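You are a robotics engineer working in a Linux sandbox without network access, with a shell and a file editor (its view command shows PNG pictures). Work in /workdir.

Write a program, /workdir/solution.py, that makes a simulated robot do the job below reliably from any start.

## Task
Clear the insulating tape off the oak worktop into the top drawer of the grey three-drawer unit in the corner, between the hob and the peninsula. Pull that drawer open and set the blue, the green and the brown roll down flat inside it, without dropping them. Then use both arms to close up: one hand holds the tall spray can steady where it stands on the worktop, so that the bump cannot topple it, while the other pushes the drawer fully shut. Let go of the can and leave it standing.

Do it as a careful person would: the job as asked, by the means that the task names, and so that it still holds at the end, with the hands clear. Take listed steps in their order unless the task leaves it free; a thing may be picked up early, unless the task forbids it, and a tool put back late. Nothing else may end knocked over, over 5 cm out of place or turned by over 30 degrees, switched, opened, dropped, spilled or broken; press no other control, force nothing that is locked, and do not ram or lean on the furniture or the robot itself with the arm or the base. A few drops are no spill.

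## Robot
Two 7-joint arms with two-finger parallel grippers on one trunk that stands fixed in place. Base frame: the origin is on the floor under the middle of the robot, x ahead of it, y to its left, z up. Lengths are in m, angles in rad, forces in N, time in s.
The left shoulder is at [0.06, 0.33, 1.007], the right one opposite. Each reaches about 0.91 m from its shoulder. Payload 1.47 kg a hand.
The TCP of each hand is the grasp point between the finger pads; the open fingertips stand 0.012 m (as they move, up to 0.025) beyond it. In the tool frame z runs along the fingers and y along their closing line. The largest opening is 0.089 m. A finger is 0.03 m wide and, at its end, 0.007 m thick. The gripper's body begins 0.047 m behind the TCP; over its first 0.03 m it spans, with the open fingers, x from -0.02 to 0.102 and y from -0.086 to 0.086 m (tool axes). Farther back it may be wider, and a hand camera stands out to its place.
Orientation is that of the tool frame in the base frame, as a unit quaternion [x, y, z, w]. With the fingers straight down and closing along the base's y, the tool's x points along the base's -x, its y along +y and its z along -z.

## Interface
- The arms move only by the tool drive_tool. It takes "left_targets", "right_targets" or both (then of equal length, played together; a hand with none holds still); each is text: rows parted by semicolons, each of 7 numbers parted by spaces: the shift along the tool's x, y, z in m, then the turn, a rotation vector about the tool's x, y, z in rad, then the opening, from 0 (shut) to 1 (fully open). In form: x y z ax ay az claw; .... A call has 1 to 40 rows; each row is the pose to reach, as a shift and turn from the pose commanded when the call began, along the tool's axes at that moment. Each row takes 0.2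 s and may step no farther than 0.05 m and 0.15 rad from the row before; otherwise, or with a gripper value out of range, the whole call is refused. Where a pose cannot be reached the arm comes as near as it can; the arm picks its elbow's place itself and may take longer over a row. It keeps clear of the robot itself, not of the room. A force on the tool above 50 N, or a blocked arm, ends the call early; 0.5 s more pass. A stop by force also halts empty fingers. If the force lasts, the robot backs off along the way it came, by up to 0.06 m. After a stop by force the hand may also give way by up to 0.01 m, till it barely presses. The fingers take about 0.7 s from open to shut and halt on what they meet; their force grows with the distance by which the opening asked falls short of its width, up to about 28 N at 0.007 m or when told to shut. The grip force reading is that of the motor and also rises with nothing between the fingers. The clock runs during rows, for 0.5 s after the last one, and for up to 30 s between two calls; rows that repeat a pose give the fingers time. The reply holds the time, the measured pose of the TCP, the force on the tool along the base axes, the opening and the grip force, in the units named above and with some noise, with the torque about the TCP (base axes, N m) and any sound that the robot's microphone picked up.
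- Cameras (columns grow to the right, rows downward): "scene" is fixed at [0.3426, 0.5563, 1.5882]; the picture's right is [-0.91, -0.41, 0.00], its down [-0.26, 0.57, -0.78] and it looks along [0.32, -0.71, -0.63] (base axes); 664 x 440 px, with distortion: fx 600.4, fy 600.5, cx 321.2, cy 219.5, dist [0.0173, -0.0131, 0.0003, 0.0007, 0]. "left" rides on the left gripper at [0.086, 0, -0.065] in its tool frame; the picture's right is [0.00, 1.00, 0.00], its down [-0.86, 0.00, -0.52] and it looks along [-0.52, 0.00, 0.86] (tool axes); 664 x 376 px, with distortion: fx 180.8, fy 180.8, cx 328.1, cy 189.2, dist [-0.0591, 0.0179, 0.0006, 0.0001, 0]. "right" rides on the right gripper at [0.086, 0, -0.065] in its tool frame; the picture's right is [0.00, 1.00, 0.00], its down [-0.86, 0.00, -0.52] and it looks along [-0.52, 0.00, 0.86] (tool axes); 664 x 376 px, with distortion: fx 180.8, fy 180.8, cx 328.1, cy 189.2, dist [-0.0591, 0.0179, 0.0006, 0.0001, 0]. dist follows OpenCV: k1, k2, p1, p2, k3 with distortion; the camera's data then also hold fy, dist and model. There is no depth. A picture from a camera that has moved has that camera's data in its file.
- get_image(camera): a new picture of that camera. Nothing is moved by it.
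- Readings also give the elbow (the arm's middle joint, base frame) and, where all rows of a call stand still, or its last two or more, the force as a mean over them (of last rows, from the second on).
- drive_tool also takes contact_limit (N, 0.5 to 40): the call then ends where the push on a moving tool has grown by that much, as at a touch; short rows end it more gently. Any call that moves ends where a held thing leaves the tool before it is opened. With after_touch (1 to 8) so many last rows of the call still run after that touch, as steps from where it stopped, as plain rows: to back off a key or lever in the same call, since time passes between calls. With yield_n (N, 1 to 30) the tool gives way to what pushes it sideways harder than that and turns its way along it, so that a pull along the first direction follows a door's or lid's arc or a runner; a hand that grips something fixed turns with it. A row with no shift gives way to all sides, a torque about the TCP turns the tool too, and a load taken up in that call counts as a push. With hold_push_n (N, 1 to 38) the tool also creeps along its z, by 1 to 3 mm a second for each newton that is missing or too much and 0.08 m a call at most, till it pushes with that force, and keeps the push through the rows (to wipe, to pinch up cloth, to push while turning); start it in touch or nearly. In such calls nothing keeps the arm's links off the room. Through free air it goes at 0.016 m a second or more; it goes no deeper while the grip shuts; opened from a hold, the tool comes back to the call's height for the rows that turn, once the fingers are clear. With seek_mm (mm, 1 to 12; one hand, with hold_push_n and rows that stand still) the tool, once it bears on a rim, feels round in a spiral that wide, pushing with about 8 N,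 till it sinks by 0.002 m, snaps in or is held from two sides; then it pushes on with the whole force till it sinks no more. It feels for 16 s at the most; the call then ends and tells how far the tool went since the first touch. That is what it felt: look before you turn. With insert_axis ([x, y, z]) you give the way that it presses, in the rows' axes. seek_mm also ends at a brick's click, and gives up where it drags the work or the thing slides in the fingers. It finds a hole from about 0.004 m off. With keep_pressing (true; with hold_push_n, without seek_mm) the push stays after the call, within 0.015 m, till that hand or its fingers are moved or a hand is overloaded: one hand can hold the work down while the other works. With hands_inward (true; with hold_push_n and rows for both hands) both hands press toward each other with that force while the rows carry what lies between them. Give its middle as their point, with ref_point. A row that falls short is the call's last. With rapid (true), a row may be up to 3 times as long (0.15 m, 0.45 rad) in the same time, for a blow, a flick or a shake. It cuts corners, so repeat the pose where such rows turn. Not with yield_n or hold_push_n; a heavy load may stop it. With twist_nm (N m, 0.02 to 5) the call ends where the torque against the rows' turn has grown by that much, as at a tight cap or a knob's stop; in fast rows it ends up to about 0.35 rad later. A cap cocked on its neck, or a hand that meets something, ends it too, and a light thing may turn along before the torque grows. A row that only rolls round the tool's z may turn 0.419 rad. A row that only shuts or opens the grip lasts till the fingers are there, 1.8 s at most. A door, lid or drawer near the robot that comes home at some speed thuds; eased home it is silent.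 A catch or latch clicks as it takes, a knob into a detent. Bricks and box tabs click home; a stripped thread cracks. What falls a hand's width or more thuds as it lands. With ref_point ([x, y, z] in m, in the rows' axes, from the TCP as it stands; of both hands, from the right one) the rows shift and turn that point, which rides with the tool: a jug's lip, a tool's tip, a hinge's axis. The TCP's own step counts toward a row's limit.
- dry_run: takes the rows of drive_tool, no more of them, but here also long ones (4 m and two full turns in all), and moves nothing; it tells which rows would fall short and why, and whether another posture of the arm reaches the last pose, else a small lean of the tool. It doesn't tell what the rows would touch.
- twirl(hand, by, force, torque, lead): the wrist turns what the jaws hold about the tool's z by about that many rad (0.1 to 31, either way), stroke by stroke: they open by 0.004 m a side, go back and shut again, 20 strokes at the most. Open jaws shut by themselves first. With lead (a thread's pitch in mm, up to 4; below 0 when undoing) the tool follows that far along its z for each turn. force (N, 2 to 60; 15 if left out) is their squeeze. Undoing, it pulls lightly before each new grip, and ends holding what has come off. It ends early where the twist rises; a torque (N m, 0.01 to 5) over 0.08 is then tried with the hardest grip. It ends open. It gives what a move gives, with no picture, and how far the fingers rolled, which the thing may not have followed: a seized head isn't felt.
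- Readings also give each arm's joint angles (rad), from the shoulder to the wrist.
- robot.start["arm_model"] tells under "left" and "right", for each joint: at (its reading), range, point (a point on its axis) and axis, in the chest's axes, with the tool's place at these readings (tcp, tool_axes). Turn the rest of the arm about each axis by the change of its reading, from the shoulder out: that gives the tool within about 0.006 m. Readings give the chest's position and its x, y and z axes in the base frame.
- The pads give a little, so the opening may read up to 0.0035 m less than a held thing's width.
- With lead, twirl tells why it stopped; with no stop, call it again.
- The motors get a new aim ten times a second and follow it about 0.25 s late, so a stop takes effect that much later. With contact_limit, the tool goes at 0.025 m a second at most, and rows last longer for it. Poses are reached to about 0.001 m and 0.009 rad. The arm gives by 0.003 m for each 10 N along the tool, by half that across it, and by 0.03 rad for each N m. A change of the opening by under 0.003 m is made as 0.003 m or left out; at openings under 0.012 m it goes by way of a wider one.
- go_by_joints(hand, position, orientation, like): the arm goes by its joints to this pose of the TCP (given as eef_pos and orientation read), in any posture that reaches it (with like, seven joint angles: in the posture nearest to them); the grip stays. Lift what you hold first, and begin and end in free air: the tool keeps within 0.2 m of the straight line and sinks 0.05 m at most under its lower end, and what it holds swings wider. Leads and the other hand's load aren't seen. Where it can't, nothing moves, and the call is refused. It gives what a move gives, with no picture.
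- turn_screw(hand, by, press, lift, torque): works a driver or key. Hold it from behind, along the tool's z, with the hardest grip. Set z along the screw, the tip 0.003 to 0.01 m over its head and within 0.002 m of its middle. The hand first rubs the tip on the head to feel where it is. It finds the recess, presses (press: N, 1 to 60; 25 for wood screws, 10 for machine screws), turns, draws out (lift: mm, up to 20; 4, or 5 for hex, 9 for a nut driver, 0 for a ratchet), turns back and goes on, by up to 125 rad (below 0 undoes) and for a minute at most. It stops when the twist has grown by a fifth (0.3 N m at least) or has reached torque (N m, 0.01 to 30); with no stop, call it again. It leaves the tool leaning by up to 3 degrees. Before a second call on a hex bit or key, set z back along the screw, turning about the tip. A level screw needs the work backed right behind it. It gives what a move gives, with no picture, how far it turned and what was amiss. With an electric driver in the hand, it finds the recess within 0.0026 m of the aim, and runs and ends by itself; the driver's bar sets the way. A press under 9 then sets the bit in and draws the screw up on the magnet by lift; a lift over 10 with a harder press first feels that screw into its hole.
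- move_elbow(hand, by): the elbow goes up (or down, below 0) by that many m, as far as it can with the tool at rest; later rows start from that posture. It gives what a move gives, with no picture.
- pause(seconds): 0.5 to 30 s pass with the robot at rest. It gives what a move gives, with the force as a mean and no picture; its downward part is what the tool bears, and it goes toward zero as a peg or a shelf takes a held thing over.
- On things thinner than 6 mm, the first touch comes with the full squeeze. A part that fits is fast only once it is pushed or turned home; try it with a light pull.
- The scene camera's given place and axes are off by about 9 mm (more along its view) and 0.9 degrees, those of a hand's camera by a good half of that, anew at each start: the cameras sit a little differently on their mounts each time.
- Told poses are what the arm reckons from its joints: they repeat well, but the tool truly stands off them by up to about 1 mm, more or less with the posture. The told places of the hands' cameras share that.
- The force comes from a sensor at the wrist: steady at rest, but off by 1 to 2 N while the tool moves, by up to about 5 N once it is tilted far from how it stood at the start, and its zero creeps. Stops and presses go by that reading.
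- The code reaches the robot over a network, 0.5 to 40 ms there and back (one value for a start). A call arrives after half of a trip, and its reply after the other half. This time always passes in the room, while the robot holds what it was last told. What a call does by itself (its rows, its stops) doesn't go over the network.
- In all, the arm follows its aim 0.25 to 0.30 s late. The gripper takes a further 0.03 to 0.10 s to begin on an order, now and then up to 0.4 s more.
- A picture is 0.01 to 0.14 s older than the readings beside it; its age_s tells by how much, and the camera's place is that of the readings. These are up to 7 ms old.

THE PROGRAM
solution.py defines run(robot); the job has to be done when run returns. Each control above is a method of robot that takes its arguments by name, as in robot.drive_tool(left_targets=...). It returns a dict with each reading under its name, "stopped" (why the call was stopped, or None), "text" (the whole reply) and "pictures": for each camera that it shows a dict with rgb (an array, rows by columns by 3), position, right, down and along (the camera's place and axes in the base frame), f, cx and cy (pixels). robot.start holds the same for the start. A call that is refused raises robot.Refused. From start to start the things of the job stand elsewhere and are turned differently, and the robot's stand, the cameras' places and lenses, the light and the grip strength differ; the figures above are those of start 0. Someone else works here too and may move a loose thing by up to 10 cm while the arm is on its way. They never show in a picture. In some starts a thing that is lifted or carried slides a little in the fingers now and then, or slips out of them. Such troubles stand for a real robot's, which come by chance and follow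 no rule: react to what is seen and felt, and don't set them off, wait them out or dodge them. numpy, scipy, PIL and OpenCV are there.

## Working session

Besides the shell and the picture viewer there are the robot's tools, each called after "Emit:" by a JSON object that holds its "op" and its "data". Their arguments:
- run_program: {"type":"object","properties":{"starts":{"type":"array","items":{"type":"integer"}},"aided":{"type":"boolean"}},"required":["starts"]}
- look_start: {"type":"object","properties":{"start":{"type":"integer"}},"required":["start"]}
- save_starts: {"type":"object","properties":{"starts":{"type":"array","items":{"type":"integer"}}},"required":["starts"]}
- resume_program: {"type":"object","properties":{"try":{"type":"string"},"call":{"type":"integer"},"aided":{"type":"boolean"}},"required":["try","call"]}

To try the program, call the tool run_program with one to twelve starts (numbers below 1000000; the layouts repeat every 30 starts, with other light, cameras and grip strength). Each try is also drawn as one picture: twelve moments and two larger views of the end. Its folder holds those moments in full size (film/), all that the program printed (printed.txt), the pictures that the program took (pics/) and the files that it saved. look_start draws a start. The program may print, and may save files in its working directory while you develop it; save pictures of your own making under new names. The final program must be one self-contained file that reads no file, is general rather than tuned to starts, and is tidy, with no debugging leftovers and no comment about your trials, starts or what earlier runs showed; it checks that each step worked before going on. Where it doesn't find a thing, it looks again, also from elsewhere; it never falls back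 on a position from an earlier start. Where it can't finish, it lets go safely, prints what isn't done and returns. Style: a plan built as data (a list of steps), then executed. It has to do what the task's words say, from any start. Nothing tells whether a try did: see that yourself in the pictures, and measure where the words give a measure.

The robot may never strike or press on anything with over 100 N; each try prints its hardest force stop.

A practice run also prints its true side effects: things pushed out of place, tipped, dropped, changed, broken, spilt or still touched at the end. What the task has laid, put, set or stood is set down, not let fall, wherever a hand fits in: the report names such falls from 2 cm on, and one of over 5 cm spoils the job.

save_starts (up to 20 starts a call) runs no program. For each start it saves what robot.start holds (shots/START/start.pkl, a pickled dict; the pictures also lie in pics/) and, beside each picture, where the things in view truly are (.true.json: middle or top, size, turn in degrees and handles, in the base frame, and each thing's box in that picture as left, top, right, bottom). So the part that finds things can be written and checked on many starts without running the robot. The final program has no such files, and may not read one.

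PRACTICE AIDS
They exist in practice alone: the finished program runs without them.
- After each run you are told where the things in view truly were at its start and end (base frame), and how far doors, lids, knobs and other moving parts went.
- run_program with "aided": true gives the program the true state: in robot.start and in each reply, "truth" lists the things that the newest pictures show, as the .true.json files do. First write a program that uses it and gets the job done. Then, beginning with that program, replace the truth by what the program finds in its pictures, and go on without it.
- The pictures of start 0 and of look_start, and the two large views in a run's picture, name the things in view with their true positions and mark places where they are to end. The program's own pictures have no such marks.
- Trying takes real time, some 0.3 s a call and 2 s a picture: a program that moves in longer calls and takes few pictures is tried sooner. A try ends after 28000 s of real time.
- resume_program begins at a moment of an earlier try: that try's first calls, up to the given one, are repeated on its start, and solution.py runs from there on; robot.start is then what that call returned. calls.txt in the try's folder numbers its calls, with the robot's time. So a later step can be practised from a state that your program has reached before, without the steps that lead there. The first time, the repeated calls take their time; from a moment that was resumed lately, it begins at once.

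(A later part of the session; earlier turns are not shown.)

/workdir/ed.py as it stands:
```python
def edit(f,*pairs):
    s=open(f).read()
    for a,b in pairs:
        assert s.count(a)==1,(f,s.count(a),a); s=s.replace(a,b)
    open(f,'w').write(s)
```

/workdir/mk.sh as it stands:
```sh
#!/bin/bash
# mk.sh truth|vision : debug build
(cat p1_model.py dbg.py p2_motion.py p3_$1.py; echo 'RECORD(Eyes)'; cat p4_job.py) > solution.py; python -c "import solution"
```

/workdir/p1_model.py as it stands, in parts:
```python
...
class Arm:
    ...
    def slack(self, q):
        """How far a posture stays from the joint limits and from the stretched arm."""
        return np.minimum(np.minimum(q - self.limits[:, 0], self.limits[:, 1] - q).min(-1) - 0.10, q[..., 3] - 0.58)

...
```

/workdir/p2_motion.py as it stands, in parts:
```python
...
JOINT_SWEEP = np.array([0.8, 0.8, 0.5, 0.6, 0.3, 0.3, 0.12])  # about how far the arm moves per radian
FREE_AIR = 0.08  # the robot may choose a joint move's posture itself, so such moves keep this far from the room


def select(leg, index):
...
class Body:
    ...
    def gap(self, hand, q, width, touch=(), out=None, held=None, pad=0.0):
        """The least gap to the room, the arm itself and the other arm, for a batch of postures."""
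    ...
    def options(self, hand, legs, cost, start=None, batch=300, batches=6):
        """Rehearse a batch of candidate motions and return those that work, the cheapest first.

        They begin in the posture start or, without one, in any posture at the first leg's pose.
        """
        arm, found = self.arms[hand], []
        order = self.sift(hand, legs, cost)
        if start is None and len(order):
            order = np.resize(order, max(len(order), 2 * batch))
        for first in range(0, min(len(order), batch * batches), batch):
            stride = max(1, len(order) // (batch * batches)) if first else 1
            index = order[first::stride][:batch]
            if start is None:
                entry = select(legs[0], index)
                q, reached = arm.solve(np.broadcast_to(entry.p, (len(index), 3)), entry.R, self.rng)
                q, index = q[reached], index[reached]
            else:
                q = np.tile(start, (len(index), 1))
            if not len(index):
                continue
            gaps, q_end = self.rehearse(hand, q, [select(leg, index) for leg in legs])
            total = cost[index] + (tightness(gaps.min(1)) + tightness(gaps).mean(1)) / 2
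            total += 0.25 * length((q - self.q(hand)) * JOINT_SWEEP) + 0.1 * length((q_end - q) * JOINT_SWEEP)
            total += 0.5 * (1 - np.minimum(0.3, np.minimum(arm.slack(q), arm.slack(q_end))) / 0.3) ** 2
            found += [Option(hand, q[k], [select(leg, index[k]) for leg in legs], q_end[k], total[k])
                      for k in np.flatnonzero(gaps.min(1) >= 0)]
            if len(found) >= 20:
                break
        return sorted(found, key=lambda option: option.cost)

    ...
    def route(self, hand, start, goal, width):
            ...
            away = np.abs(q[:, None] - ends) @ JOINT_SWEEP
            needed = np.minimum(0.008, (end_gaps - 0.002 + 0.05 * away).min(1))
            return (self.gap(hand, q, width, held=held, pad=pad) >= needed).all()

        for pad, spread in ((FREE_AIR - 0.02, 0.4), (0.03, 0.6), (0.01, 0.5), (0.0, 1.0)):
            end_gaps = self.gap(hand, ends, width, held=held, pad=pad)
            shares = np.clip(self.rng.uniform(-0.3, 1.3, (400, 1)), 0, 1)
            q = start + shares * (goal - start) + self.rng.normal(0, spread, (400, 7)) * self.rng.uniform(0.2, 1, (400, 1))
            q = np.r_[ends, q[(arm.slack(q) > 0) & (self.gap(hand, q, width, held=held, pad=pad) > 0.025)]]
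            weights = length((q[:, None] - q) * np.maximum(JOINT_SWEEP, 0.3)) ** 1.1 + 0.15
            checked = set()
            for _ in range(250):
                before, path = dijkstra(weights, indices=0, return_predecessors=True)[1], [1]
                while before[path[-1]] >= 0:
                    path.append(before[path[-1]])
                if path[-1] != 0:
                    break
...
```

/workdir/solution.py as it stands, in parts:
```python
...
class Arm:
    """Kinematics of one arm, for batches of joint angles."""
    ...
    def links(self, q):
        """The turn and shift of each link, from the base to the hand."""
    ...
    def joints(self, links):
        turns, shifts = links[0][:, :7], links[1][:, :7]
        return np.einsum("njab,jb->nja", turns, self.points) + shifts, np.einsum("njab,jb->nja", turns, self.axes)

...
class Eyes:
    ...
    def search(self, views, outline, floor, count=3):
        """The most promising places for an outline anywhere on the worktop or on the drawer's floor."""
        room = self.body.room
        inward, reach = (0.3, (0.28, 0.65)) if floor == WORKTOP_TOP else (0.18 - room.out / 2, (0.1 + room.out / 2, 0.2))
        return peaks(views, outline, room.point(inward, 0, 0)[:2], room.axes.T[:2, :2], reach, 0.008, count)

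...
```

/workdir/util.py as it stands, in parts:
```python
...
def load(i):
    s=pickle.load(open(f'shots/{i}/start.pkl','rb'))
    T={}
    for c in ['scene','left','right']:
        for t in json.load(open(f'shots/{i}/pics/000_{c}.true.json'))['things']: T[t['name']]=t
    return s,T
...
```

```bash
cd /workdir && sed -n 1,250p p3_vision.py
```

```text
# Things are found by their outlines. An outline maps a batch of guesses and the camera's place to a list
# of (colour feature, points, steps): the steps run counter-clockwise round what is high in that feature.
Fit = namedtuple("Fit", "where quality share outline basis beside")
RIM = level(np.arange(28) * 2 * np.pi / 28)
RIM_STEPS = np.cross(UP, RIM) * 2 * np.pi / len(RIM)
CAN_BAND, CAN_ROUNDING = 0.022, 0.003  # of the yellow band under the lid, and of the lid's and the band's top
KNOB_HEAD = 0.009
EDGE_WIDTH = 0.003  # how far to either side of an outline its contrast is judged
CLUTTER_RADIUS, CLUTTER_HEIGHT = 0.028, 0.06  # of other small things on the worktop
STORED_HEIGHT = 0.024                         # of what lies in the drawer already


def colour_features(rgb):
    """Colour ratios, which shade and colour cast hardly change, scaled so that a clear edge is a step of 1 or more."""
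    logs = np.log(cv2.GaussianBlur(np.asarray(rgb, np.float32), (0, 0), 0.7) + 6)
    r, g, b = logs.transpose(2, 0, 1)
    return {"blue": np.maximum(0, b - np.maximum(r, g) - 0.08) / 0.14,
            "green": np.maximum(0, g - np.maximum(r, b) - 0.05) / 0.14,
            "yellow": np.maximum(0, np.minimum(r, g) - b - 0.65) / 0.3,
            "brown": (r - g) / 0.12, "warm": (r - b) / 0.22, "cool": (b - r) / 0.3, "dark": -g / 0.4, "any": logs / 0.5}


def cylinder(feet, eye, radius, height, axes=np.eye(3), capped=True):
    """Points and steps round cylinders that rise along the third axis or, if not capped, round bands on them."""
    eye, radius = (eye - feet) @ axes, np.broadcast_to(radius, len(feet))[:, None]
    facing = (eye @ RIM.T > radius).astype(float)
    ring, arc = radius[..., None] * RIM, radius[..., None] * RIM_STEPS
    points = [ring, ring + height * UP]
    steps = [arc * facing[..., None], arc * ((capped & (eye[:, 2:] > height)) - facing)[..., None]]
    count, half = int(height / 0.008) + 1, np.arccos(radius / np.maximum(radius, length(eye[:, None, :2])))
    for side in (1, -1):
        flank = radius[..., None] * level(np.arctan2(eye[:, 1:2], eye[:, :1]) + side * half)
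        points.append(flank + (np.arange(count)[:, None] + 0.5) / count * height * UP)
        steps.append(np.broadcast_to(side * height / count * UP * (half > 0)[..., None], points[-1].shape))
    return feet[:, None] + np.concatenate(points, 1) @ axes.T, np.concatenate(steps, 1) @ axes.T


def polyline(corners, count):
    """Points and steps along lines through corners, for a batch of them."""
    steps = np.repeat(np.diff(corners, axis=1) / count, count, 1)
    return corners[:, :1] + np.cumsum(steps, 1) - steps / 2, steps


def can_outline(feet, eye):
    """The can's whole outline with the lid's lower edge, and the top of its yellow band unless seen too steeply."""
    whole, band = cylinder(feet, eye, CAN_RADIUS, CAN_HEIGHT - CAN_ROUNDING), cylinder(feet + (CAN_LID - CAN_BAND) * UP, eye, CAN_RADIUS, CAN_BAND, capped=False)
    points, steps = (part[:, len(RIM):] for part in band)
    sight = eye - feet - CAN_LID * UP
    aside = length(sight[:, :2]) > CAN_RADIUS + 0.03 + 0.5 * np.abs(sight[:, 2])
    return [("any", np.concatenate([whole[0], points], 1), np.concatenate([whole[1], steps], 1)),
            ("yellow", points - CAN_ROUNDING * UP, steps * aside[:, None, None])]


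def roll_outline(name, feet, eye):
    """A lying roll's whole outline in its colour, and the rim of its hole unless seen at too low a slant."""
    top = feet + ROLL_HEIGHT * UP
    above = (eye - top)[:, 2] > 0.35 * length(eye - top)
    return [(name, *cylinder(feet, eye, ROLL_RADIUS, ROLL_HEIGHT)),
            ("any", top[:, None] + ROLL_HOLE * RIM, ROLL_HOLE * RIM_STEPS * above[:, None, None])]


def standing(name, floor):
    """The outline of a loose thing on a floor, for guesses of its x and y."""
    def outline(xy, eye):
        feet = xy @ np.eye(2, 3) + floor * UP
        if name == "can":
            return can_outline(feet, eye)
        if name in ROLLS:
            return roll_outline(name, feet, eye)
        return [(feature, *cylinder(feet, eye, CLUTTER_RADIUS, CLUTTER_HEIGHT)) for feature in ("dark", "cool")]
    return outline


def stored_outline(guesses, eye):
    """The outline of a round thing on the drawer's grey floor, for guesses of its x, y and radius."""
    feet = guesses[:, :2] @ np.eye(2, 3) + DRAWER_FLOOR * UP
    return [(feature, *cylinder(feet, eye, guesses[:, 2], STORED_HEIGHT)) for feature in ("warm", "any")]


def edges_outline(*which):
    """Where the wood of the worktop (0) and the peninsula (1) ends, for guesses of the counter's origin and heading."""
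    corner = (WORKTOP_EDGE, PENINSULA_EDGE, 0.0)
    lines = np.array([[(WORKTOP_EDGE, 0.9, 0.0), corner], [corner, (-0.9, PENINSULA_EDGE, 0.0)]])

    def outline(guesses, eye):
        origin, axes = guesses[:, :3], about_up(guesses[:, 3])
        face_shows = (np.einsum("na,nab->nb", eye - origin, axes) - corner) * (-1, 1, 0) > 0
        heights = np.where(face_shows, WORKTOP_UNDERSIDE, WORKTOP_TOP)
        edges = [polyline((origin + heights[:, k, None] * UP)[:, None] + lines[k] @ np.swapaxes(axes, 1, 2), 36) for k in which]
        return [("warm", *np.concatenate(edges, 2))]
    return outline


def knob_outline(heading, out):
    """The outline of the drawer's knob, for guesses of the counter's origin."""
    axes = about_up(heading) @ np.array([(0, 0, -1), (1, 0, 0), (0, -1, 0)])

    def outline(guesses, eye):
        feet = guesses[:, :3] + KNOB_HEIGHT * UP + (out - KNOB_HEAD * 0.6) * axes[:, 2]
        return [("dark", *cylinder(feet, eye, KNOB_RADIUS, KNOB_HEAD, axes))]
    return outline


def fingers_outline(p, R, width):
    """The outlines of both fingers' ends, for guesses of a shift along the tool's axes."""
    inner, outer, tip = width / 2, width / 2 + 0.007, fingertip(width) - 0.0007
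    corners = np.array([(0.0138, outer, tip - 0.015), (0.0138, outer, tip), (0.0138, inner, tip),
                        (-0.015, inner, tip), (-0.015, inner, tip - 0.015)])
    return lambda shifts, eye: [("dark", *polyline((corners[::side] * (1, side, 1) + shifts[:, None]) @ R.T + p, 8))
                                for side in (1, -1)]


def grid(*ticks):
    return np.stack(np.meshgrid(*ticks, indexing="ij"), -1).reshape(-1, len(ticks))


def peaks(views, outline, guess, basis, reach, step, count):
    """The most promising places for an outline, out of a grid along the rows of a basis within reach of a guess."""
    ticks = [np.arange(-round(far / step), round(far / step) + 1) * step for far in np.broadcast_to(reach, len(basis))]
    places, best = guess + grid(*ticks) @ basis, []
    scores = np.concatenate([sum(view.match(outline, some, step, None)[0] for view in views)
                             for some in np.array_split(places, len(places) // 2000 + 1)])
    for _ in range(count):
        best.append(places[np.argmax(scores)])
        scores[length(places[:, :2] - best[-1][:2]) < 0.04] = -np.inf
    return best


def fit(views, outline, guess, basis, reach, step, beside=()):
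    """Shift an outline along the rows of a basis, within reach of a guess, till it lies on the pictures' edges.

    The fit's quality is the mean contrast along what can be seen of the outline, and its share how much that is.
    """
    best, = peaks(views, outline, guess, basis, reach, step, 1)
    around = grid(*[(0, -1, 1, -2, 2)] * len(basis)) @ basis
    while step > 0.0004:
        step /= 2
        best = best + step * around[np.argmax(sum(view.match(outline, best + step * around, step, beside)[0] for view in views))]
    (contrast,), (shown,) = sum(view.match(outline, best[None], EDGE_WIDTH, beside) for view in views)
    return Fit(best, contrast / max(shown, 1e-9), shown, outline, basis, beside)


class View:
    """One picture, with the camera's place and what stands in its sight."""

    def __init__(self, camera, picture, eyes):
        self.camera, self.picture, self.eyes = camera, picture, eyes
        self.features = colour_features(picture["rgb"])
        self.told = Rotation.from_matrix(np.array([picture[axis] for axis in ("right", "down", "along")]).T)
        balls = [eyes.body.arms[hand].balls(eyes.body.q(hand)[None], eyes.body.width(hand)) for hand in HANDS]
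        self.centres, self.radii = np.concatenate([part[0][0] for part in balls]), np.concatenate([part[1] for part in balls])
        self.radii = self.radii * (length(self.centres - picture["position"]) > self.radii + 0.005)

    def place(self, error=None):
        """The camera's true place and axes, given its mounting error or else by the best estimate of that."""
        error = self.eyes.estimate[self.camera] if error is None else error
        return self.picture["position"] + self.told.apply(error[:3]), (self.told * Rotation.from_rotvec(error[3:])).as_matrix()

    def pixels(self, points, error=None):
        picture, (eye, axes) = self.picture, self.place(error)
        local = (points - eye) @ axes
        x, y = np.moveaxis(local[..., :2] / np.maximum(local[..., 2:], 1e-6), -1, 0)
        k1, k2, p1, p2, k3 = picture["dist"]
        square = np.minimum(x * x + y * y, 1.3 * (picture["cx"] ** 2 + picture["cy"] ** 2) / picture["f"] ** 2)
        gain = 1 + square * (k1 + square * (k2 + square * k3))
        x, y = x.clip(-5, 5), y.clip(-5, 5)
        return np.stack([picture["cx"] + picture["f"] * (x * gain + 2 * p1 * x * y + p2 * (square + 2 * x * x)),
                         picture["cy"] + picture["fy"] * (y * gain + 2 * p2 * x * y + p1 * (square + 2 * y * y))], -1)

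    def clear_sight(self, points, beside):
        """Which points are not hidden by the robot, the can or the furniture, leaving out the things named."""
        eye, room, centres, radii = self.place()[0], self.eyes.body.room, self.centres, self.radii
        clear, rays = np.ones(len(points), bool), points - eye
        if room:
            rays_local = rays @ room.axes
            rays_local[np.abs(rays_local) < 1e-9] = 1e-9
            for boxes, out in ((FIXED_BOXES, 0.0), (DRAWER_BOXES, room.out)):
                corners = np.array([box[1:] for box in boxes if box[0] not in beside]) + [[0.006], [-0.006]] - (out, 0, 0)
                crossings = (corners - room.local(eye))[None] / rays_local[:, None, None]
                enters, leaves = crossings.min(2).max(-1), crossings.max(2).min(-1)
                clear &= ~((enters < leaves) & (enters > 0) & (enters < 1 - 0.004 / length(rays)[:, None])).any(1)
            if "can" in room.posts and "can" not in beside:
                stack = np.r_[room.posts["can"].xy, WORKTOP_TOP] + np.linspace(0.02, CAN_HEIGHT - 0.02, 8)[:, None] * UP
                centres, radii = np.r_[centres, stack], np.r_[radii, np.full(8, CAN_RADIUS + 0.005)]
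        along = np.clip(rays @ (centres - eye).T / length(rays)[:, None] ** 2, 0, 1)
        return clear & (length(eye + along[..., None] * rays[:, None] - centres) >= radii).all(1)

    def probe(self, outline, guesses, blur, beside):
        """For each part of an outline, guess and point: the contrast, whether it is in sight, its length and distance.

        What hides the first guess is taken to hide them all; if beside is None, nothing does.
        """
        eye, probes = self.place()[0], []
        for feature, points, steps in outline(guesses, eye):
            distance, outward = length(eye - points), np.cross(steps, eye - points)
            extent = length(outward) / distance
            offset = np.maximum(max(blur, 0.005 * (feature == "yellow")), 2 * distance / self.picture["f"])
            outward *= (offset / np.maximum(length(outward), 1e-12))[..., None]
            inside, outside = (cv2.remap(self.features[feature], self.pixels(side).astype(np.float32), None,
                                         cv2.INTER_LINEAR, borderValue=(np.nan,) * 3) for side in (points - outward, points + outward))
            contrast = length(inside - outside) if feature == "any" else inside - outside
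            shown = np.isfinite(contrast) & (extent > 0)
            if beside is not None:
                shown &= self.clear_sight(points[0], beside)
            probes.append((np.tanh(np.where(shown, contrast, 0)), shown, extent, distance))
        return probes

    def match(self, outline, guesses, blur, beside):
        """For each guess: the share of its outline in sight times its mean contrast, and that share.

        Every part has to show, the most hidden one sets the share, and coarse pictures count less.
        """
        means, shares = [], []
        for contrast, shown, extent, distance in self.probe(outline, guesses, blur, beside):
            weight = shown * extent * np.minimum(1, 0.003 * self.picture["f"] / distance)
            means.append((weight * contrast).sum(1) / (1e-9 + weight.sum(1)))
            shares.append(weight.sum(1) / (1e-9 + extent.sum(1)))
        share = np.min(shares, 0)
        return np.array([share * np.prod(np.maximum(means, 0.001), 0) ** (1 / len(means)), share])


class Estimate:
    """A Kalman filter over named groups of numbers: the cameras' mounting errors and the places of things."""

    def __init__(self):
        self.slots, self.mean, self.covariance = {}, np.zeros(0), np.zeros((0, 0))

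    def __getitem__(self, name):
        return self.mean[self.slots[name]]

    def reset(self, name, mean, spread):
        if name not in self.slots:
            self.slots[name] = len(self.mean) + np.arange(len(mean))
            self.mean, self.covariance = np.r_[self.mean, mean], np.pad(self.covariance, (0, len(mean)))
        slots = self.slots[name]
        self.mean[slots] = mean
        self.covariance[slots] = self.covariance[:, slots] = 0
        self.loosen(name, spread)

    def loosen(self, name, spread):
        self.covariance[self.slots[name], self.slots[name]] += np.square(spread)

    def update(self, names, misfit, noise):
        """Take in that a function of the named groups was measured as zero. False if that is too unlikely."""
        slots = np.concatenate([self.slots[name] for name in names])
        surprise = misfit(self.mean[slots])
        slopes = np.array([(misfit(self.mean[slots] + nudge) - surprise) / 1e-5 for nudge in 1e-5 * np.eye(len(slots))])
        shared = self.covariance[:, slots] @ slopes
        trust = np.linalg.inv(slopes.T @ shared[slots] + noise ** 2 * np.eye(len(surprise)))
        LOGF(f"      kf {names} {(surprise / noise).round(1)} chi2 {surprise @ trust @ surprise:.1f}")
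```

```bash
cd /workdir && sed -n 251,485p p3_vision.py
```

```text
        if surprise @ trust @ surprise > 16:
            return False
        self.mean = self.mean - shared @ trust @ surprise
        self.covariance = self.covariance - shared @ trust @ shared.T
        return True


class Eyes:
    """Finds things in the pictures and keeps the room's model up to date."""

    def __init__(self, robot, body):
        self.robot, self.body, self.estimate = robot, body, Estimate()
        self.sought, self.seen = ["can", *ROLLS], set()  # what is looked for, and what the last look found
        self.floors = [WORKTOP_TOP]
        self.latest, self.sightings = [], {}
        for camera in CAMERAS:
            scale = 1.0 if camera == "scene" else 0.6
            self.estimate.reset(camera, np.zeros(6), scale * np.array([0.006, 0.006, 0.012, 0.011, 0.011, 0.011]))
        for hand in HANDS:
            self.estimate.reset(hand + " fingers", np.zeros(3), 0.0007)

    def take_in(self, view, name, found, part=0, doubt=1.0):
        """Let an outline as fitted in a picture correct the estimates of that thing and of the camera's mounting."""
        fitted = np.r_[self.estimate[view.camera], found.where]
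        sighting, last = np.r_[view.picture["position"], found.where], self.sightings.get((view.camera, name, part))
        if last is not None and np.abs(sighting - last).max() < 0.002:
            return True
        _, shown, _, distance = (np.concatenate(column, 1)[0] for column in
                                 zip(*view.probe(found.outline, found.where[None], EDGE_WIDTH, found.beside)))

        def pixels(values, ahead=0.0):
            parts = found.outline(values[None, 6:], view.place(values[:6])[0])
            return view.pixels(np.concatenate([(points + ahead * steps)[0] for _, points, steps in parts])[shown], values[:6])

        def offsets(values):
            return ((pixels(values) - pixels(fitted)) * across).sum(1)
        across = (pixels(fitted, 0.01) - pixels(fitted))[:, ::-1] * (1, -1)
        across /= 1e-12 + length(across)[:, None]
        # Only what the fit was free to adjust has been measured.
        modes = np.linalg.qr(np.array([offsets(fitted + 1e-4 * np.r_[np.zeros(6), row]) for row in found.basis]).T)[0]
        noise = np.hypot(0.6, 0.0006 * view.picture["f"] / np.median(distance)) * np.sqrt(len(across)) * doubt / found.share
        if not self.estimate.update([view.camera, name], lambda values: offsets(values) @ modes, noise):
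            return False
        self.sightings[view.camera, name, part] = sighting
        self.follow_estimate()
        return True

    def follow_estimate(self):
        room = self.body.room
        if room:
            room.place(self.estimate["counter"][:2], self.estimate["counter"][3])
            for name in set(room.posts) & set(self.estimate.slots):
                room.posts[name] = room.posts[name]._replace(xy=self.estimate[name])

    def views(self, cameras=CAMERAS):
        """New pictures. The open fingers and the counter's edges in them tell how their cameras are mounted."""
        views = [View(camera, self.robot.get_image(camera=camera)["pictures"][camera], self) for camera in cameras]
        for view in views:
            if view.camera in HANDS and self.body.width(view.camera) > 0.074:
                self.see_fingers(view)
            if self.body.room:
                self.see_edges(view)
        self.latest = views
        return views

    def see_fingers(self, view):
        outline = fingers_outline(*self.body.pose(view.camera), self.body.width(view.camera))
        found = fit([view], outline, np.zeros(3), np.eye(3), (0.012, 0.012, 0.018), 0.003, None)
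        LOGF(f"      fingers {view.camera} w {self.body.width(view.camera):.3f} {(1000 * found.where).round(1)} q {found.quality:.2f}")
        if found.quality > 0.95:
            self.take_in(view, view.camera + " fingers", found)

    def see_edges(self, view):
        for k in (0, 1) if view.picture["position"][2] > WORKTOP_TOP + 0.1 else ():
            basis = np.array([np.r_[self.body.room.axes[:, k], 0.0], (0.0, 0.0, 0.0, 2.0)])
            found = fit([view], edges_outline(k), self.estimate["counter"], basis, (0.024, 0.012), 0.004)
            LOGF(f"      edge {view.camera} {k} q {found.quality:.2f} s {found.share:.2f} {(1000 * (found.where - self.estimate['counter']) @ basis.T / (1, 2)).round(1)}")
            if found.quality > 0.6 and found.share > 0.2:
                self.take_in(view, "counter", found, k, 2.0)

    def find_counter(self):
        """Place the room by the inner corner where the peninsula meets the worktop. False if that is not in sight."""
        views, basis = self.views(), np.diag([1.0, 1.0, 0.0, 2.0])[[0, 1, 3]]
        found = fit(views, edges_outline(0, 1), np.array([0.6, 0.0, 0.0, 0.0]), basis, (0.4, 0.7, 0.7), 0.05)
        LOGF(f"      counter {found[:3]}")
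        if found.quality < 0.4 or found.share < 0.5:
            return False
        self.estimate.reset("counter", found.where, (0.03, 0.03, 0.0007, 0.03))
        self.body.room = Room(found.where[:2], found.where[3])
        for view in views:
            self.see_edges(view)
        self.seen = {name for name in self.sought if self.locate(name, views)}
        return True

    def expect(self, name, xy, floor, spread=0.004):
        self.estimate.reset(name, xy, spread)
        self.sightings = {key: sighting for key, sighting in self.sightings.items() if key[1] != name}
        radius, height, margin = (ROLL_RADIUS, ROLL_HEIGHT, 0.003) if name in ROLLS else (CAN_RADIUS, CAN_HEIGHT, 0.012)
        self.body.room.posts[name] = Post(xy, radius, floor, floor + height, margin)

    def forget(self, name):
        self.body.room.posts.pop(name, None)

    def forget_drawer(self):
        """Stop following what is in the drawer, before that is pushed shut."""
        room, self.sought = self.body.room, ["can"]
        room.posts = {name: post for name, post in room.posts.items() if post.bottom == WORKTOP_TOP}

    def search(self, views, outline, floor, count=3):
        """The most promising places for an outline anywhere on the worktop or on the drawer's floor."""
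        room = self.body.room
        inward, reach = (0.3, (0.28, 0.65)) if floor == WORKTOP_TOP else (0.18 - room.out / 2, (0.1 + room.out / 2, 0.2))
        return peaks(views, outline, room.point(inward, 0, 0)[:2], room.axes.T[:2, :2], reach, 0.008, count)

    def sight(self, name, views, xy, floor):
        """Fit a thing near a place in each picture that shows that place: the views with their fits, sharpest first."""
        outline = standing(name, floor)
        views = [view for view in views if view.match(outline, xy[None], EDGE_WIDTH, (name,))[1] > 0.25]
        fits = [(view, fit([view], outline, xy, np.eye(2), 0.042, 0.006, (name,))) for view in views]
        LOGF(f"      sight {name} {self.body.room.local(np.r_[xy, floor]).round(3)} " + " ".join(f"{v.camera[0]} q{f.quality:.2f} s{f.share:.2f} {(1000 * (f.where - xy)).round(0)}" for v, f in fits))
        return sorted(fits, key=lambda pair: -pair[1].share * pair[0].picture["f"] / length(pair[0].place()[0] - np.r_[xy, floor]))

    def vacant(self, name, xy, floor):
        """Whether a thing could be at a place: on bare wood or drawer floor, and not within something else."""
        inward, left, _ = self.body.room.local(np.r_[xy, floor])
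        return not (floor == WORKTOP_TOP and name in ROLLS and left > HOB_EDGE and inward > 0.05) and all(
            length(post.xy - xy) > post.radius - 0.01 for other, post in self.body.room.posts.items()
            if other != name and other not in self.sought and post.bottom == floor)

    def locate(self, name, views):
        """Look for a thing where it was and, if that place is empty, everywhere. True if it was found."""
        post, enough = self.body.room.posts.get(name), 0.6 if name in ROLLS else 0.5

        def good(fits):
            return [(view, found) for view, found in fits if found.quality > enough and found.share > 0.3]

        def merit(fits):
            return sum(found.share * (found.quality - enough) for _, found in fits)
        fits = self.sight(name, views, post.xy, post.bottom) if post else []
        if post and not fits:
            return False
        if not good(fits) or merit(fits) < -0.15:
            floors = self.floors if name in ROLLS else self.floors[:1]
            elsewhere = [(self.sight(name, views, xy, floor), floor) for floor in floors
                         for xy in self.search(views, standing(name, floor), floor)]
            elsewhere = [(fits, floor) for fits, floor in elsewhere
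                         if good(fits) and merit(fits) > 0.1 and self.vacant(name, good(fits)[0][1].where, floor)]
            if not elsewhere:
                return False
            fits, floor = max(elsewhere, key=lambda entry: merit(entry[0]))
            self.expect(name, good(fits)[0][1].where, floor, 0.02)
        self.estimate.loosen(name, 0.0005)
        for number, (view, found) in enumerate(good(fits)):
            if not self.take_in(view, name, found) and number == 0:
                self.expect(name, found.where, self.body.room.posts[name].bottom, 0.02)
                self.take_in(view, name, found)
        return True

    def look(self, cameras=CAMERAS, names=None):
        views = self.views(cameras)
        self.seen = {name for name in names or self.sought if self.locate(name, views)}

    def map_worktop(self):
        """Note what else the latest pictures show on the worktop, so as to keep clear of it."""
        views, posts, outline = self.latest, self.body.room.posts, standing("clutter", WORKTOP_TOP)
        for xy in self.search(views, outline, WORKTOP_TOP, 8):
            contrast, shown = sum(view.match(outline, xy[None], 0.012, ()) for view in views)[:, 0]
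            LOGF(f"      clutter {self.body.room.local(np.r_[xy, 0])[:2].round(3)} q {contrast / max(shown, 1e-9):.2f} s {shown:.2f}")
            if shown > 0.6 and contrast > 0.6 * shown and all(length(post.xy - xy) > 0.06 for post in posts.values()):
                posts["clutter", len(posts)] = Post(xy, CLUTTER_RADIUS + 0.012, WORKTOP_TOP, WORKTOP_TOP + CLUTTER_HEIGHT + 0.01, 0.012)

    def see_knob(self, hand):
        """Place the counter by its knob, seen from close by. False if the knob is not there."""
        view, = self.views((hand,))
        room = self.body.room
        basis = np.c_[room.axes.T[1:], np.zeros(2)]
        found = fit([view], knob_outline(room.heading, room.out), self.estimate["counter"], basis, (0.045, 0.015), 0.003, ("knob",))
        LOGF(f"      knob {(1000 * (found.where - self.estimate['counter']) @ basis.T).round(1)} q {found.quality:.2f} s {found.share:.2f}")
        if found.quality < 0.6 or found.share < 0.4:
            return False
        if not self.take_in(view, "counter", found):
            self.estimate.loosen("counter", (0.01, 0.01, 0.0, 0.0))
            self.take_in(view, "counter", found)
        return True

    def feel_counter(self, deeper):
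        """Take in that a touch found the counter so much farther in."""
        room = self.body.room
        self.estimate.loosen("counter", np.array([1, 1, 0, 0]) * abs(deeper) / 4)
        self.estimate.update(["counter"], lambda values: (values[None, :3] - room.origin) @ room.inward - deeper, 0.0005)
        self.follow_estimate()

    def see_drawer(self):
        """Check by its knob how far the drawer stands out; what was felt holds unless the pictures differ clearly."""
        self.look()
        views, room = self.latest, self.body.room
        felt, best = (fit(views, knob_outline(room.heading, 0.0), room.point(-out, 0, 0), room.inward[None], reach, 0.004, ("knob",))
                      for out, reach in ((room.out, 0.008), (0.2, 0.21)))
        LOGF(f"      drawer felt {room.out:.4f} " + " ".join(f"| {-room.local(f.where)[0]:.4f} q {f.quality:.2f} s {f.share:.2f}" for f in (felt, best)))
        if best.quality > max(0.6, felt.quality + 0.25) and best.share > 0.5:
            room.out = max(0.0, -room.local(best.where)[0])

    def map_drawer(self, hand):
        """Note what the hand's latest picture shows in the drawer; returns how much of the floor was in sight."""
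        view, = (view for view in self.latest if view.camera == hand)
        room, fits = self.body.room, []
        floor = room.point(*grid(np.linspace(0.1 - room.out, 0.0, 8), np.linspace(-0.19, 0.19, 12)).T, DRAWER_FLOOR + STORED_HEIGHT)
        pixels = view.pixels(floor)
        in_sight = view.clear_sight(floor, ()) & ((pixels > 0) & (pixels < view.features["warm"].shape[::-1])).all(1)
        LOGF(f"      floor in sight {in_sight.mean():.2f}")
        for radius in (0.035, 0.047, 0.059, 0.071):
            for xy in self.search([view], lambda xy, eye: stored_outline(np.c_[xy, np.full(len(xy), radius)], eye), DRAWER_FLOOR, 5):
                fits.append(fit([view], stored_outline, np.r_[xy, radius], np.eye(3), 0.006, 0.006))
        for found in sorted(fits, key=lambda found: -found.quality * found.share):
            xy, radius = found.where[:2], found.where[2]
            if all(length(post.xy - xy) > post.radius + radius - 0.01 for post in room.posts.values() if post.bottom == DRAWER_FLOOR):
                if found.quality > 0.35: LOGF(f"      stored {room.local(np.r_[xy, 0])[:2].round(4)} r {radius:.4f} q {found.quality:.2f} s {found.share:.2f}")
                if found.quality > 0.6 and found.share > 0.5 and radius > 0.025:
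                    room.posts["stored", len(room.posts)] = Post(xy, radius, DRAWER_FLOOR, DRAWER_FLOOR + STORED_HEIGHT + 0.003, 0.003)
        self.floors = [WORKTOP_TOP, DRAWER_FLOOR]
        return in_sight.mean()

    def see_held(self, hand, name):
        """Whether a held roll has slid in the fingers; if so, the model of the hand's load follows it."""
        view, = self.views((hand,))
        (p, R), (middle, axes) = self.body.pose(hand), self.body.held[hand]
        feet = p + R @ middle - ROLL_HEIGHT / 2 * UP
        found = fit([view], lambda feet, eye: roll_outline(name, feet, eye), feet, np.array([np.cross(R[:, 1], UP), UP]), 0.015, 0.003)
        slide = found.where - feet
        LOGF(f"      held {name} {1000 * slide @ np.cross(R[:, 1], UP):.1f} {1000 * slide[2]:.1f} q {found.quality:.2f} s {found.share:.2f} across {1000 * length(np.cross(slide, feet - view.place()[0])) / length(feet - view.place()[0]):.1f}")
        sight = feet - view.place()[0]
        if found.quality < 0.6 or (length(np.cross(slide, sight)) < 0.004 * length(sight) and length(slide) < 0.016):
            return False
        self.body.held[hand] = (middle + slide @ R, axes)
        return True
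```

```bash
cd /workdir && cat > t_hop.py <<'E'
import re,glob,pickle,numpy as np,sys
import solution as S
rows=[]
for d in sorted(glob.glob('runs/01[0-9]_*')):
    try: st=pickle.load(open(d+'/start.pkl','rb'))
    except Exception: continue
    arms={h:S.Arm(st,h) for h in S.HANDS}
    L=open(d+'/trace.txt').read().split('\n')
    for i,l in enumerate(L):
        m=re.search(r'hop (left|right) like (\[.*?\])',l)
        if not m: continue
        h,g=m[1],np.array(eval(m[2]))
        for l2 in L[i+1:i+3]:
            m2=re.search(r' q(\[.*?\])',l2)
            if m2:
                q=np.array(eval(m2[1])); a=arms[h]
                e=lambda q:(a.joints(a.links(q[None]))[0][0,3]-a.shoulder)*(1,a.side,1)
                rows.append((np.abs(q-g).max(),h,g,q,e(g),e(q),d)); break
rows.sort(key=lambda r:r[2][1])
print(len(rows))
for r in rows[:26]: print(f'{r[0]:.2f}',r[1][0],r[2][:4].round(2),r[3][:4].round(2),r[4].round(2),r[5].round(2),r[6][5:])
print('other dev')
for r in rows[26:]:
    if r[0]>0.15: print(f'{r[0]:.2f}',r[1][0],r[2].round(2),r[3].round(2),r[4].round(2),r[5].round(2),r[6][5:])
E
python t_hop.py
```

```text
168
0.45 r [ 0.28 -1.11 -0.75  1.98] [-0.17 -0.76 -0.72  1.93] [-0.23  0.1   0.16] [-0.18  0.    0.24] 013_start60
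0.38 l [ 0.3  -1.08 -0.79  1.96] [-0.08 -0.76 -0.78  1.92] [-0.22  0.11  0.17] [-0.18  0.02  0.24] 013_start60
0.75 l [ 0.17 -1.06 -0.68  1.91] [-0.58 -0.62 -0.57  1.83] [-0.23  0.07  0.18] [-0.13 -0.05  0.26] 013_start60
0.50 r [ 0.42 -1.06 -0.89  1.94] [-0.08 -0.58 -0.87  1.87] [-0.2   0.13  0.17] [-0.14  0.03  0.26] 013_start63
0.53 r [ 0.46 -1.05 -0.92  1.93] [-0.07 -0.55 -0.9   1.86] [-0.2   0.14  0.17] [-0.13  0.03  0.27] 013_start62
0.53 r [ 0.46 -1.05 -0.92  1.92] [-0.07 -0.54 -0.9   1.86] [-0.2   0.14  0.17] [-0.13  0.03  0.27] 011_start32
0.52 r [ 0.45 -1.04 -0.92  1.91] [-0.07 -0.55 -0.9   1.85] [-0.2   0.14  0.17] [-0.13  0.03  0.27] 013_start61
0.03 r [ 0.55 -0.95 -0.8   2.04] [ 0.52 -0.92 -0.79  2.04] [-0.16  0.14  0.2 ] [-0.16  0.14  0.21] 013_start60
0.01 r [ 0.65 -0.92 -0.74  1.51] [ 0.65 -0.92 -0.74  1.5 ] [-0.15  0.16  0.21] [-0.15  0.15  0.21] 013_start60
0.02 r [ 0.86 -0.92 -0.2   2.35] [ 0.84 -0.92 -0.2   2.36] [-0.12  0.16  0.22] [-0.13  0.16  0.22] 013_start60
0.28 r [ 0.8  -0.91 -0.83  1.52] [ 0.54 -0.69 -0.9   1.51] [-0.12  0.18  0.21] [-0.12  0.12  0.25] 013_start60
0.20 r [ 0.32 -0.9  -0.94  1.9 ] [ 0.13 -0.7  -0.94  1.87] [-0.19  0.11  0.21] [-0.16  0.06  0.24] 013_start61
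0.32 r [ 0.48 -0.88 -1.07  1.8 ] [ 0.24 -0.55 -1.12  1.76] [-0.16  0.14  0.21] [-0.12  0.08  0.26] 013_start62
0.02 l [-0.59 -0.86 -0.55  2.28] [-0.61 -0.84 -0.53  2.28] [-0.17 -0.08  0.23] [-0.17 -0.09  0.23] 013_start61
0.08 l [ 0.78 -0.85 -0.37  1.48] [ 0.7  -0.83 -0.38  1.48] [-0.12  0.15  0.23] [-0.13  0.13  0.23] 013_start63
0.03 r [ 1.26 -0.85  0.09  2.93] [ 1.23 -0.86  0.11  2.93] [-0.06  0.18  0.23] [-0.07  0.18  0.23] 013_start60
0.30 r [ 0.83 -0.83 -1.17  1.58] [ 0.69 -0.53 -1.33  1.54] [-0.1   0.18  0.21] [-0.07  0.13  0.26] 011_start32
0.30 r [ 0.83 -0.83 -1.17  1.58] [ 0.68 -0.53 -1.32  1.55] [-0.1   0.18  0.21] [-0.07  0.13  0.26] 013_start62
0.31 r [ 0.79 -0.83 -1.14  1.59] [ 0.62 -0.52 -1.29  1.55] [-0.11  0.18  0.21] [-0.08  0.12  0.26] 013_start63
0.01 l [-0.34 -0.82 -1.18  2.56] [-0.33 -0.83 -1.18  2.56] [-0.21 -0.02  0.21] [-0.21 -0.02  0.21] 013_start61
0.30 r [ 0.83 -0.81 -1.18  1.56] [ 0.68 -0.51 -1.34  1.52] [-0.1   0.18  0.22] [-0.07  0.12  0.26] 013_start61
0.01 l [-0.36 -0.8  -0.74  2.17] [-0.35 -0.81 -0.74  2.17] [-0.18 -0.03  0.23] [-0.19 -0.03  0.23] 013_start61
0.05 l [ 1.19 -0.8  -0.71  1.92] [ 1.14 -0.78 -0.7   1.92] [-0.04  0.18  0.23] [-0.04  0.18  0.24] 013_start63
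0.08 l [ 0.78 -0.8  -0.37  1.43] [ 0.7  -0.78 -0.37  1.44] [-0.11  0.14  0.24] [-0.12  0.12  0.24] 013_start61
0.06 l [ 1.27 -0.79 -0.68  1.69] [ 1.21 -0.75 -0.67  1.7 ] [-0.02  0.18  0.24] [-0.03  0.17  0.24] 013_start61
0.01 l [-0.39 -0.78 -0.29  1.79] [-0.38 -0.78 -0.29  1.78] [-0.16 -0.05  0.24] [-0.16 -0.05  0.24] 013_start61
other dev
0.23 r [-0.3  -0.04 -0.89  1.48  1.18  2.5  -2.1 ] [-0.53 -0.03 -0.68  1.48  1.19  2.51 -2.1 ] [0.01 0.05 0.29] [0.01 0.04 0.29] 013_start63
0.18 l [-0.73 -0.01  0.8   1.49  0.03  1.48 -0.13] [-0.55 -0.    0.62  1.48  0.03  1.48 -0.12] [ 0.05 -0.01  0.29] [ 0.05 -0.    0.29] 013_start61
0.21 l [ 0.25  0.03 -0.05  1.88 -0.2   1.29  1.31] [ 0.46  0.03 -0.26  1.88 -0.19  1.29  1.31] [ 0.06 -0.01  0.29] [ 0.06 -0.01  0.29] 013_start63
0.18 l [ 0.24  0.07  0.05  1.82 -0.88  1.93  0.12] [ 0.41  0.07 -0.13  1.82 -0.87  1.92  0.11] [ 0.07 -0.02  0.29] [ 0.07 -0.02  0.29] 011_start32
```

```bash
cd /workdir && python - <<'E'
from ed import edit
edit('p2_motion.py',
("FREE_AIR = 0.08  # the robot may choose a joint move's posture itself, so such moves keep this far from the room\n",
 "FREE_AIR = 0.08   # the robot may choose a joint move's posture itself, so such moves keep this far from the room\nLEAN_BACK = -0.75  # of the upper arm; beyond it the robot prefers postures of its own\n"),
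("            total += 0.5 * (1 - np.minimum(0.3,", "            total += 5 * np.maximum(0, LEAN_BACK - q[:, 1])\n            total += 0.5 * (1 - np.minimum(0.3,"),
("            q = np.r_[ends, q[(arm.slack(q) > 0) & (self.gap(hand, q, width, held=held, pad=pad) > 0.025)]]",
 "            q = q[(arm.slack(q) > 0) & (q[:, 1] > LEAN_BACK)]\n            q = np.r_[ends, q[self.gap(hand, q, width, held=held, pad=pad) > 0.025]]"))
E
./mk.sh vision && cat > dig.sh <<'E'
#!/bin/bash
# digest of traces of a run number
for d in runs/$1_*; do echo "== $d $(tail -1 $d/printed.txt | cut -c1-200)"; grep -E "HOP DEV|hop refused|missed|blocked|not as planned|slipped|TEXT|route pad 0.0 |route pad 0.01" $d/trace.txt | cut -c1-140; grep -E "see_held.*-> True" $d/trace.txt | cut -c1-100;  grep -E "pushed" $d/trace.txt | grep -v "12 True" | cut -c1-100; done
E
chmod +x dig.sh
```

```text
(no output)
```

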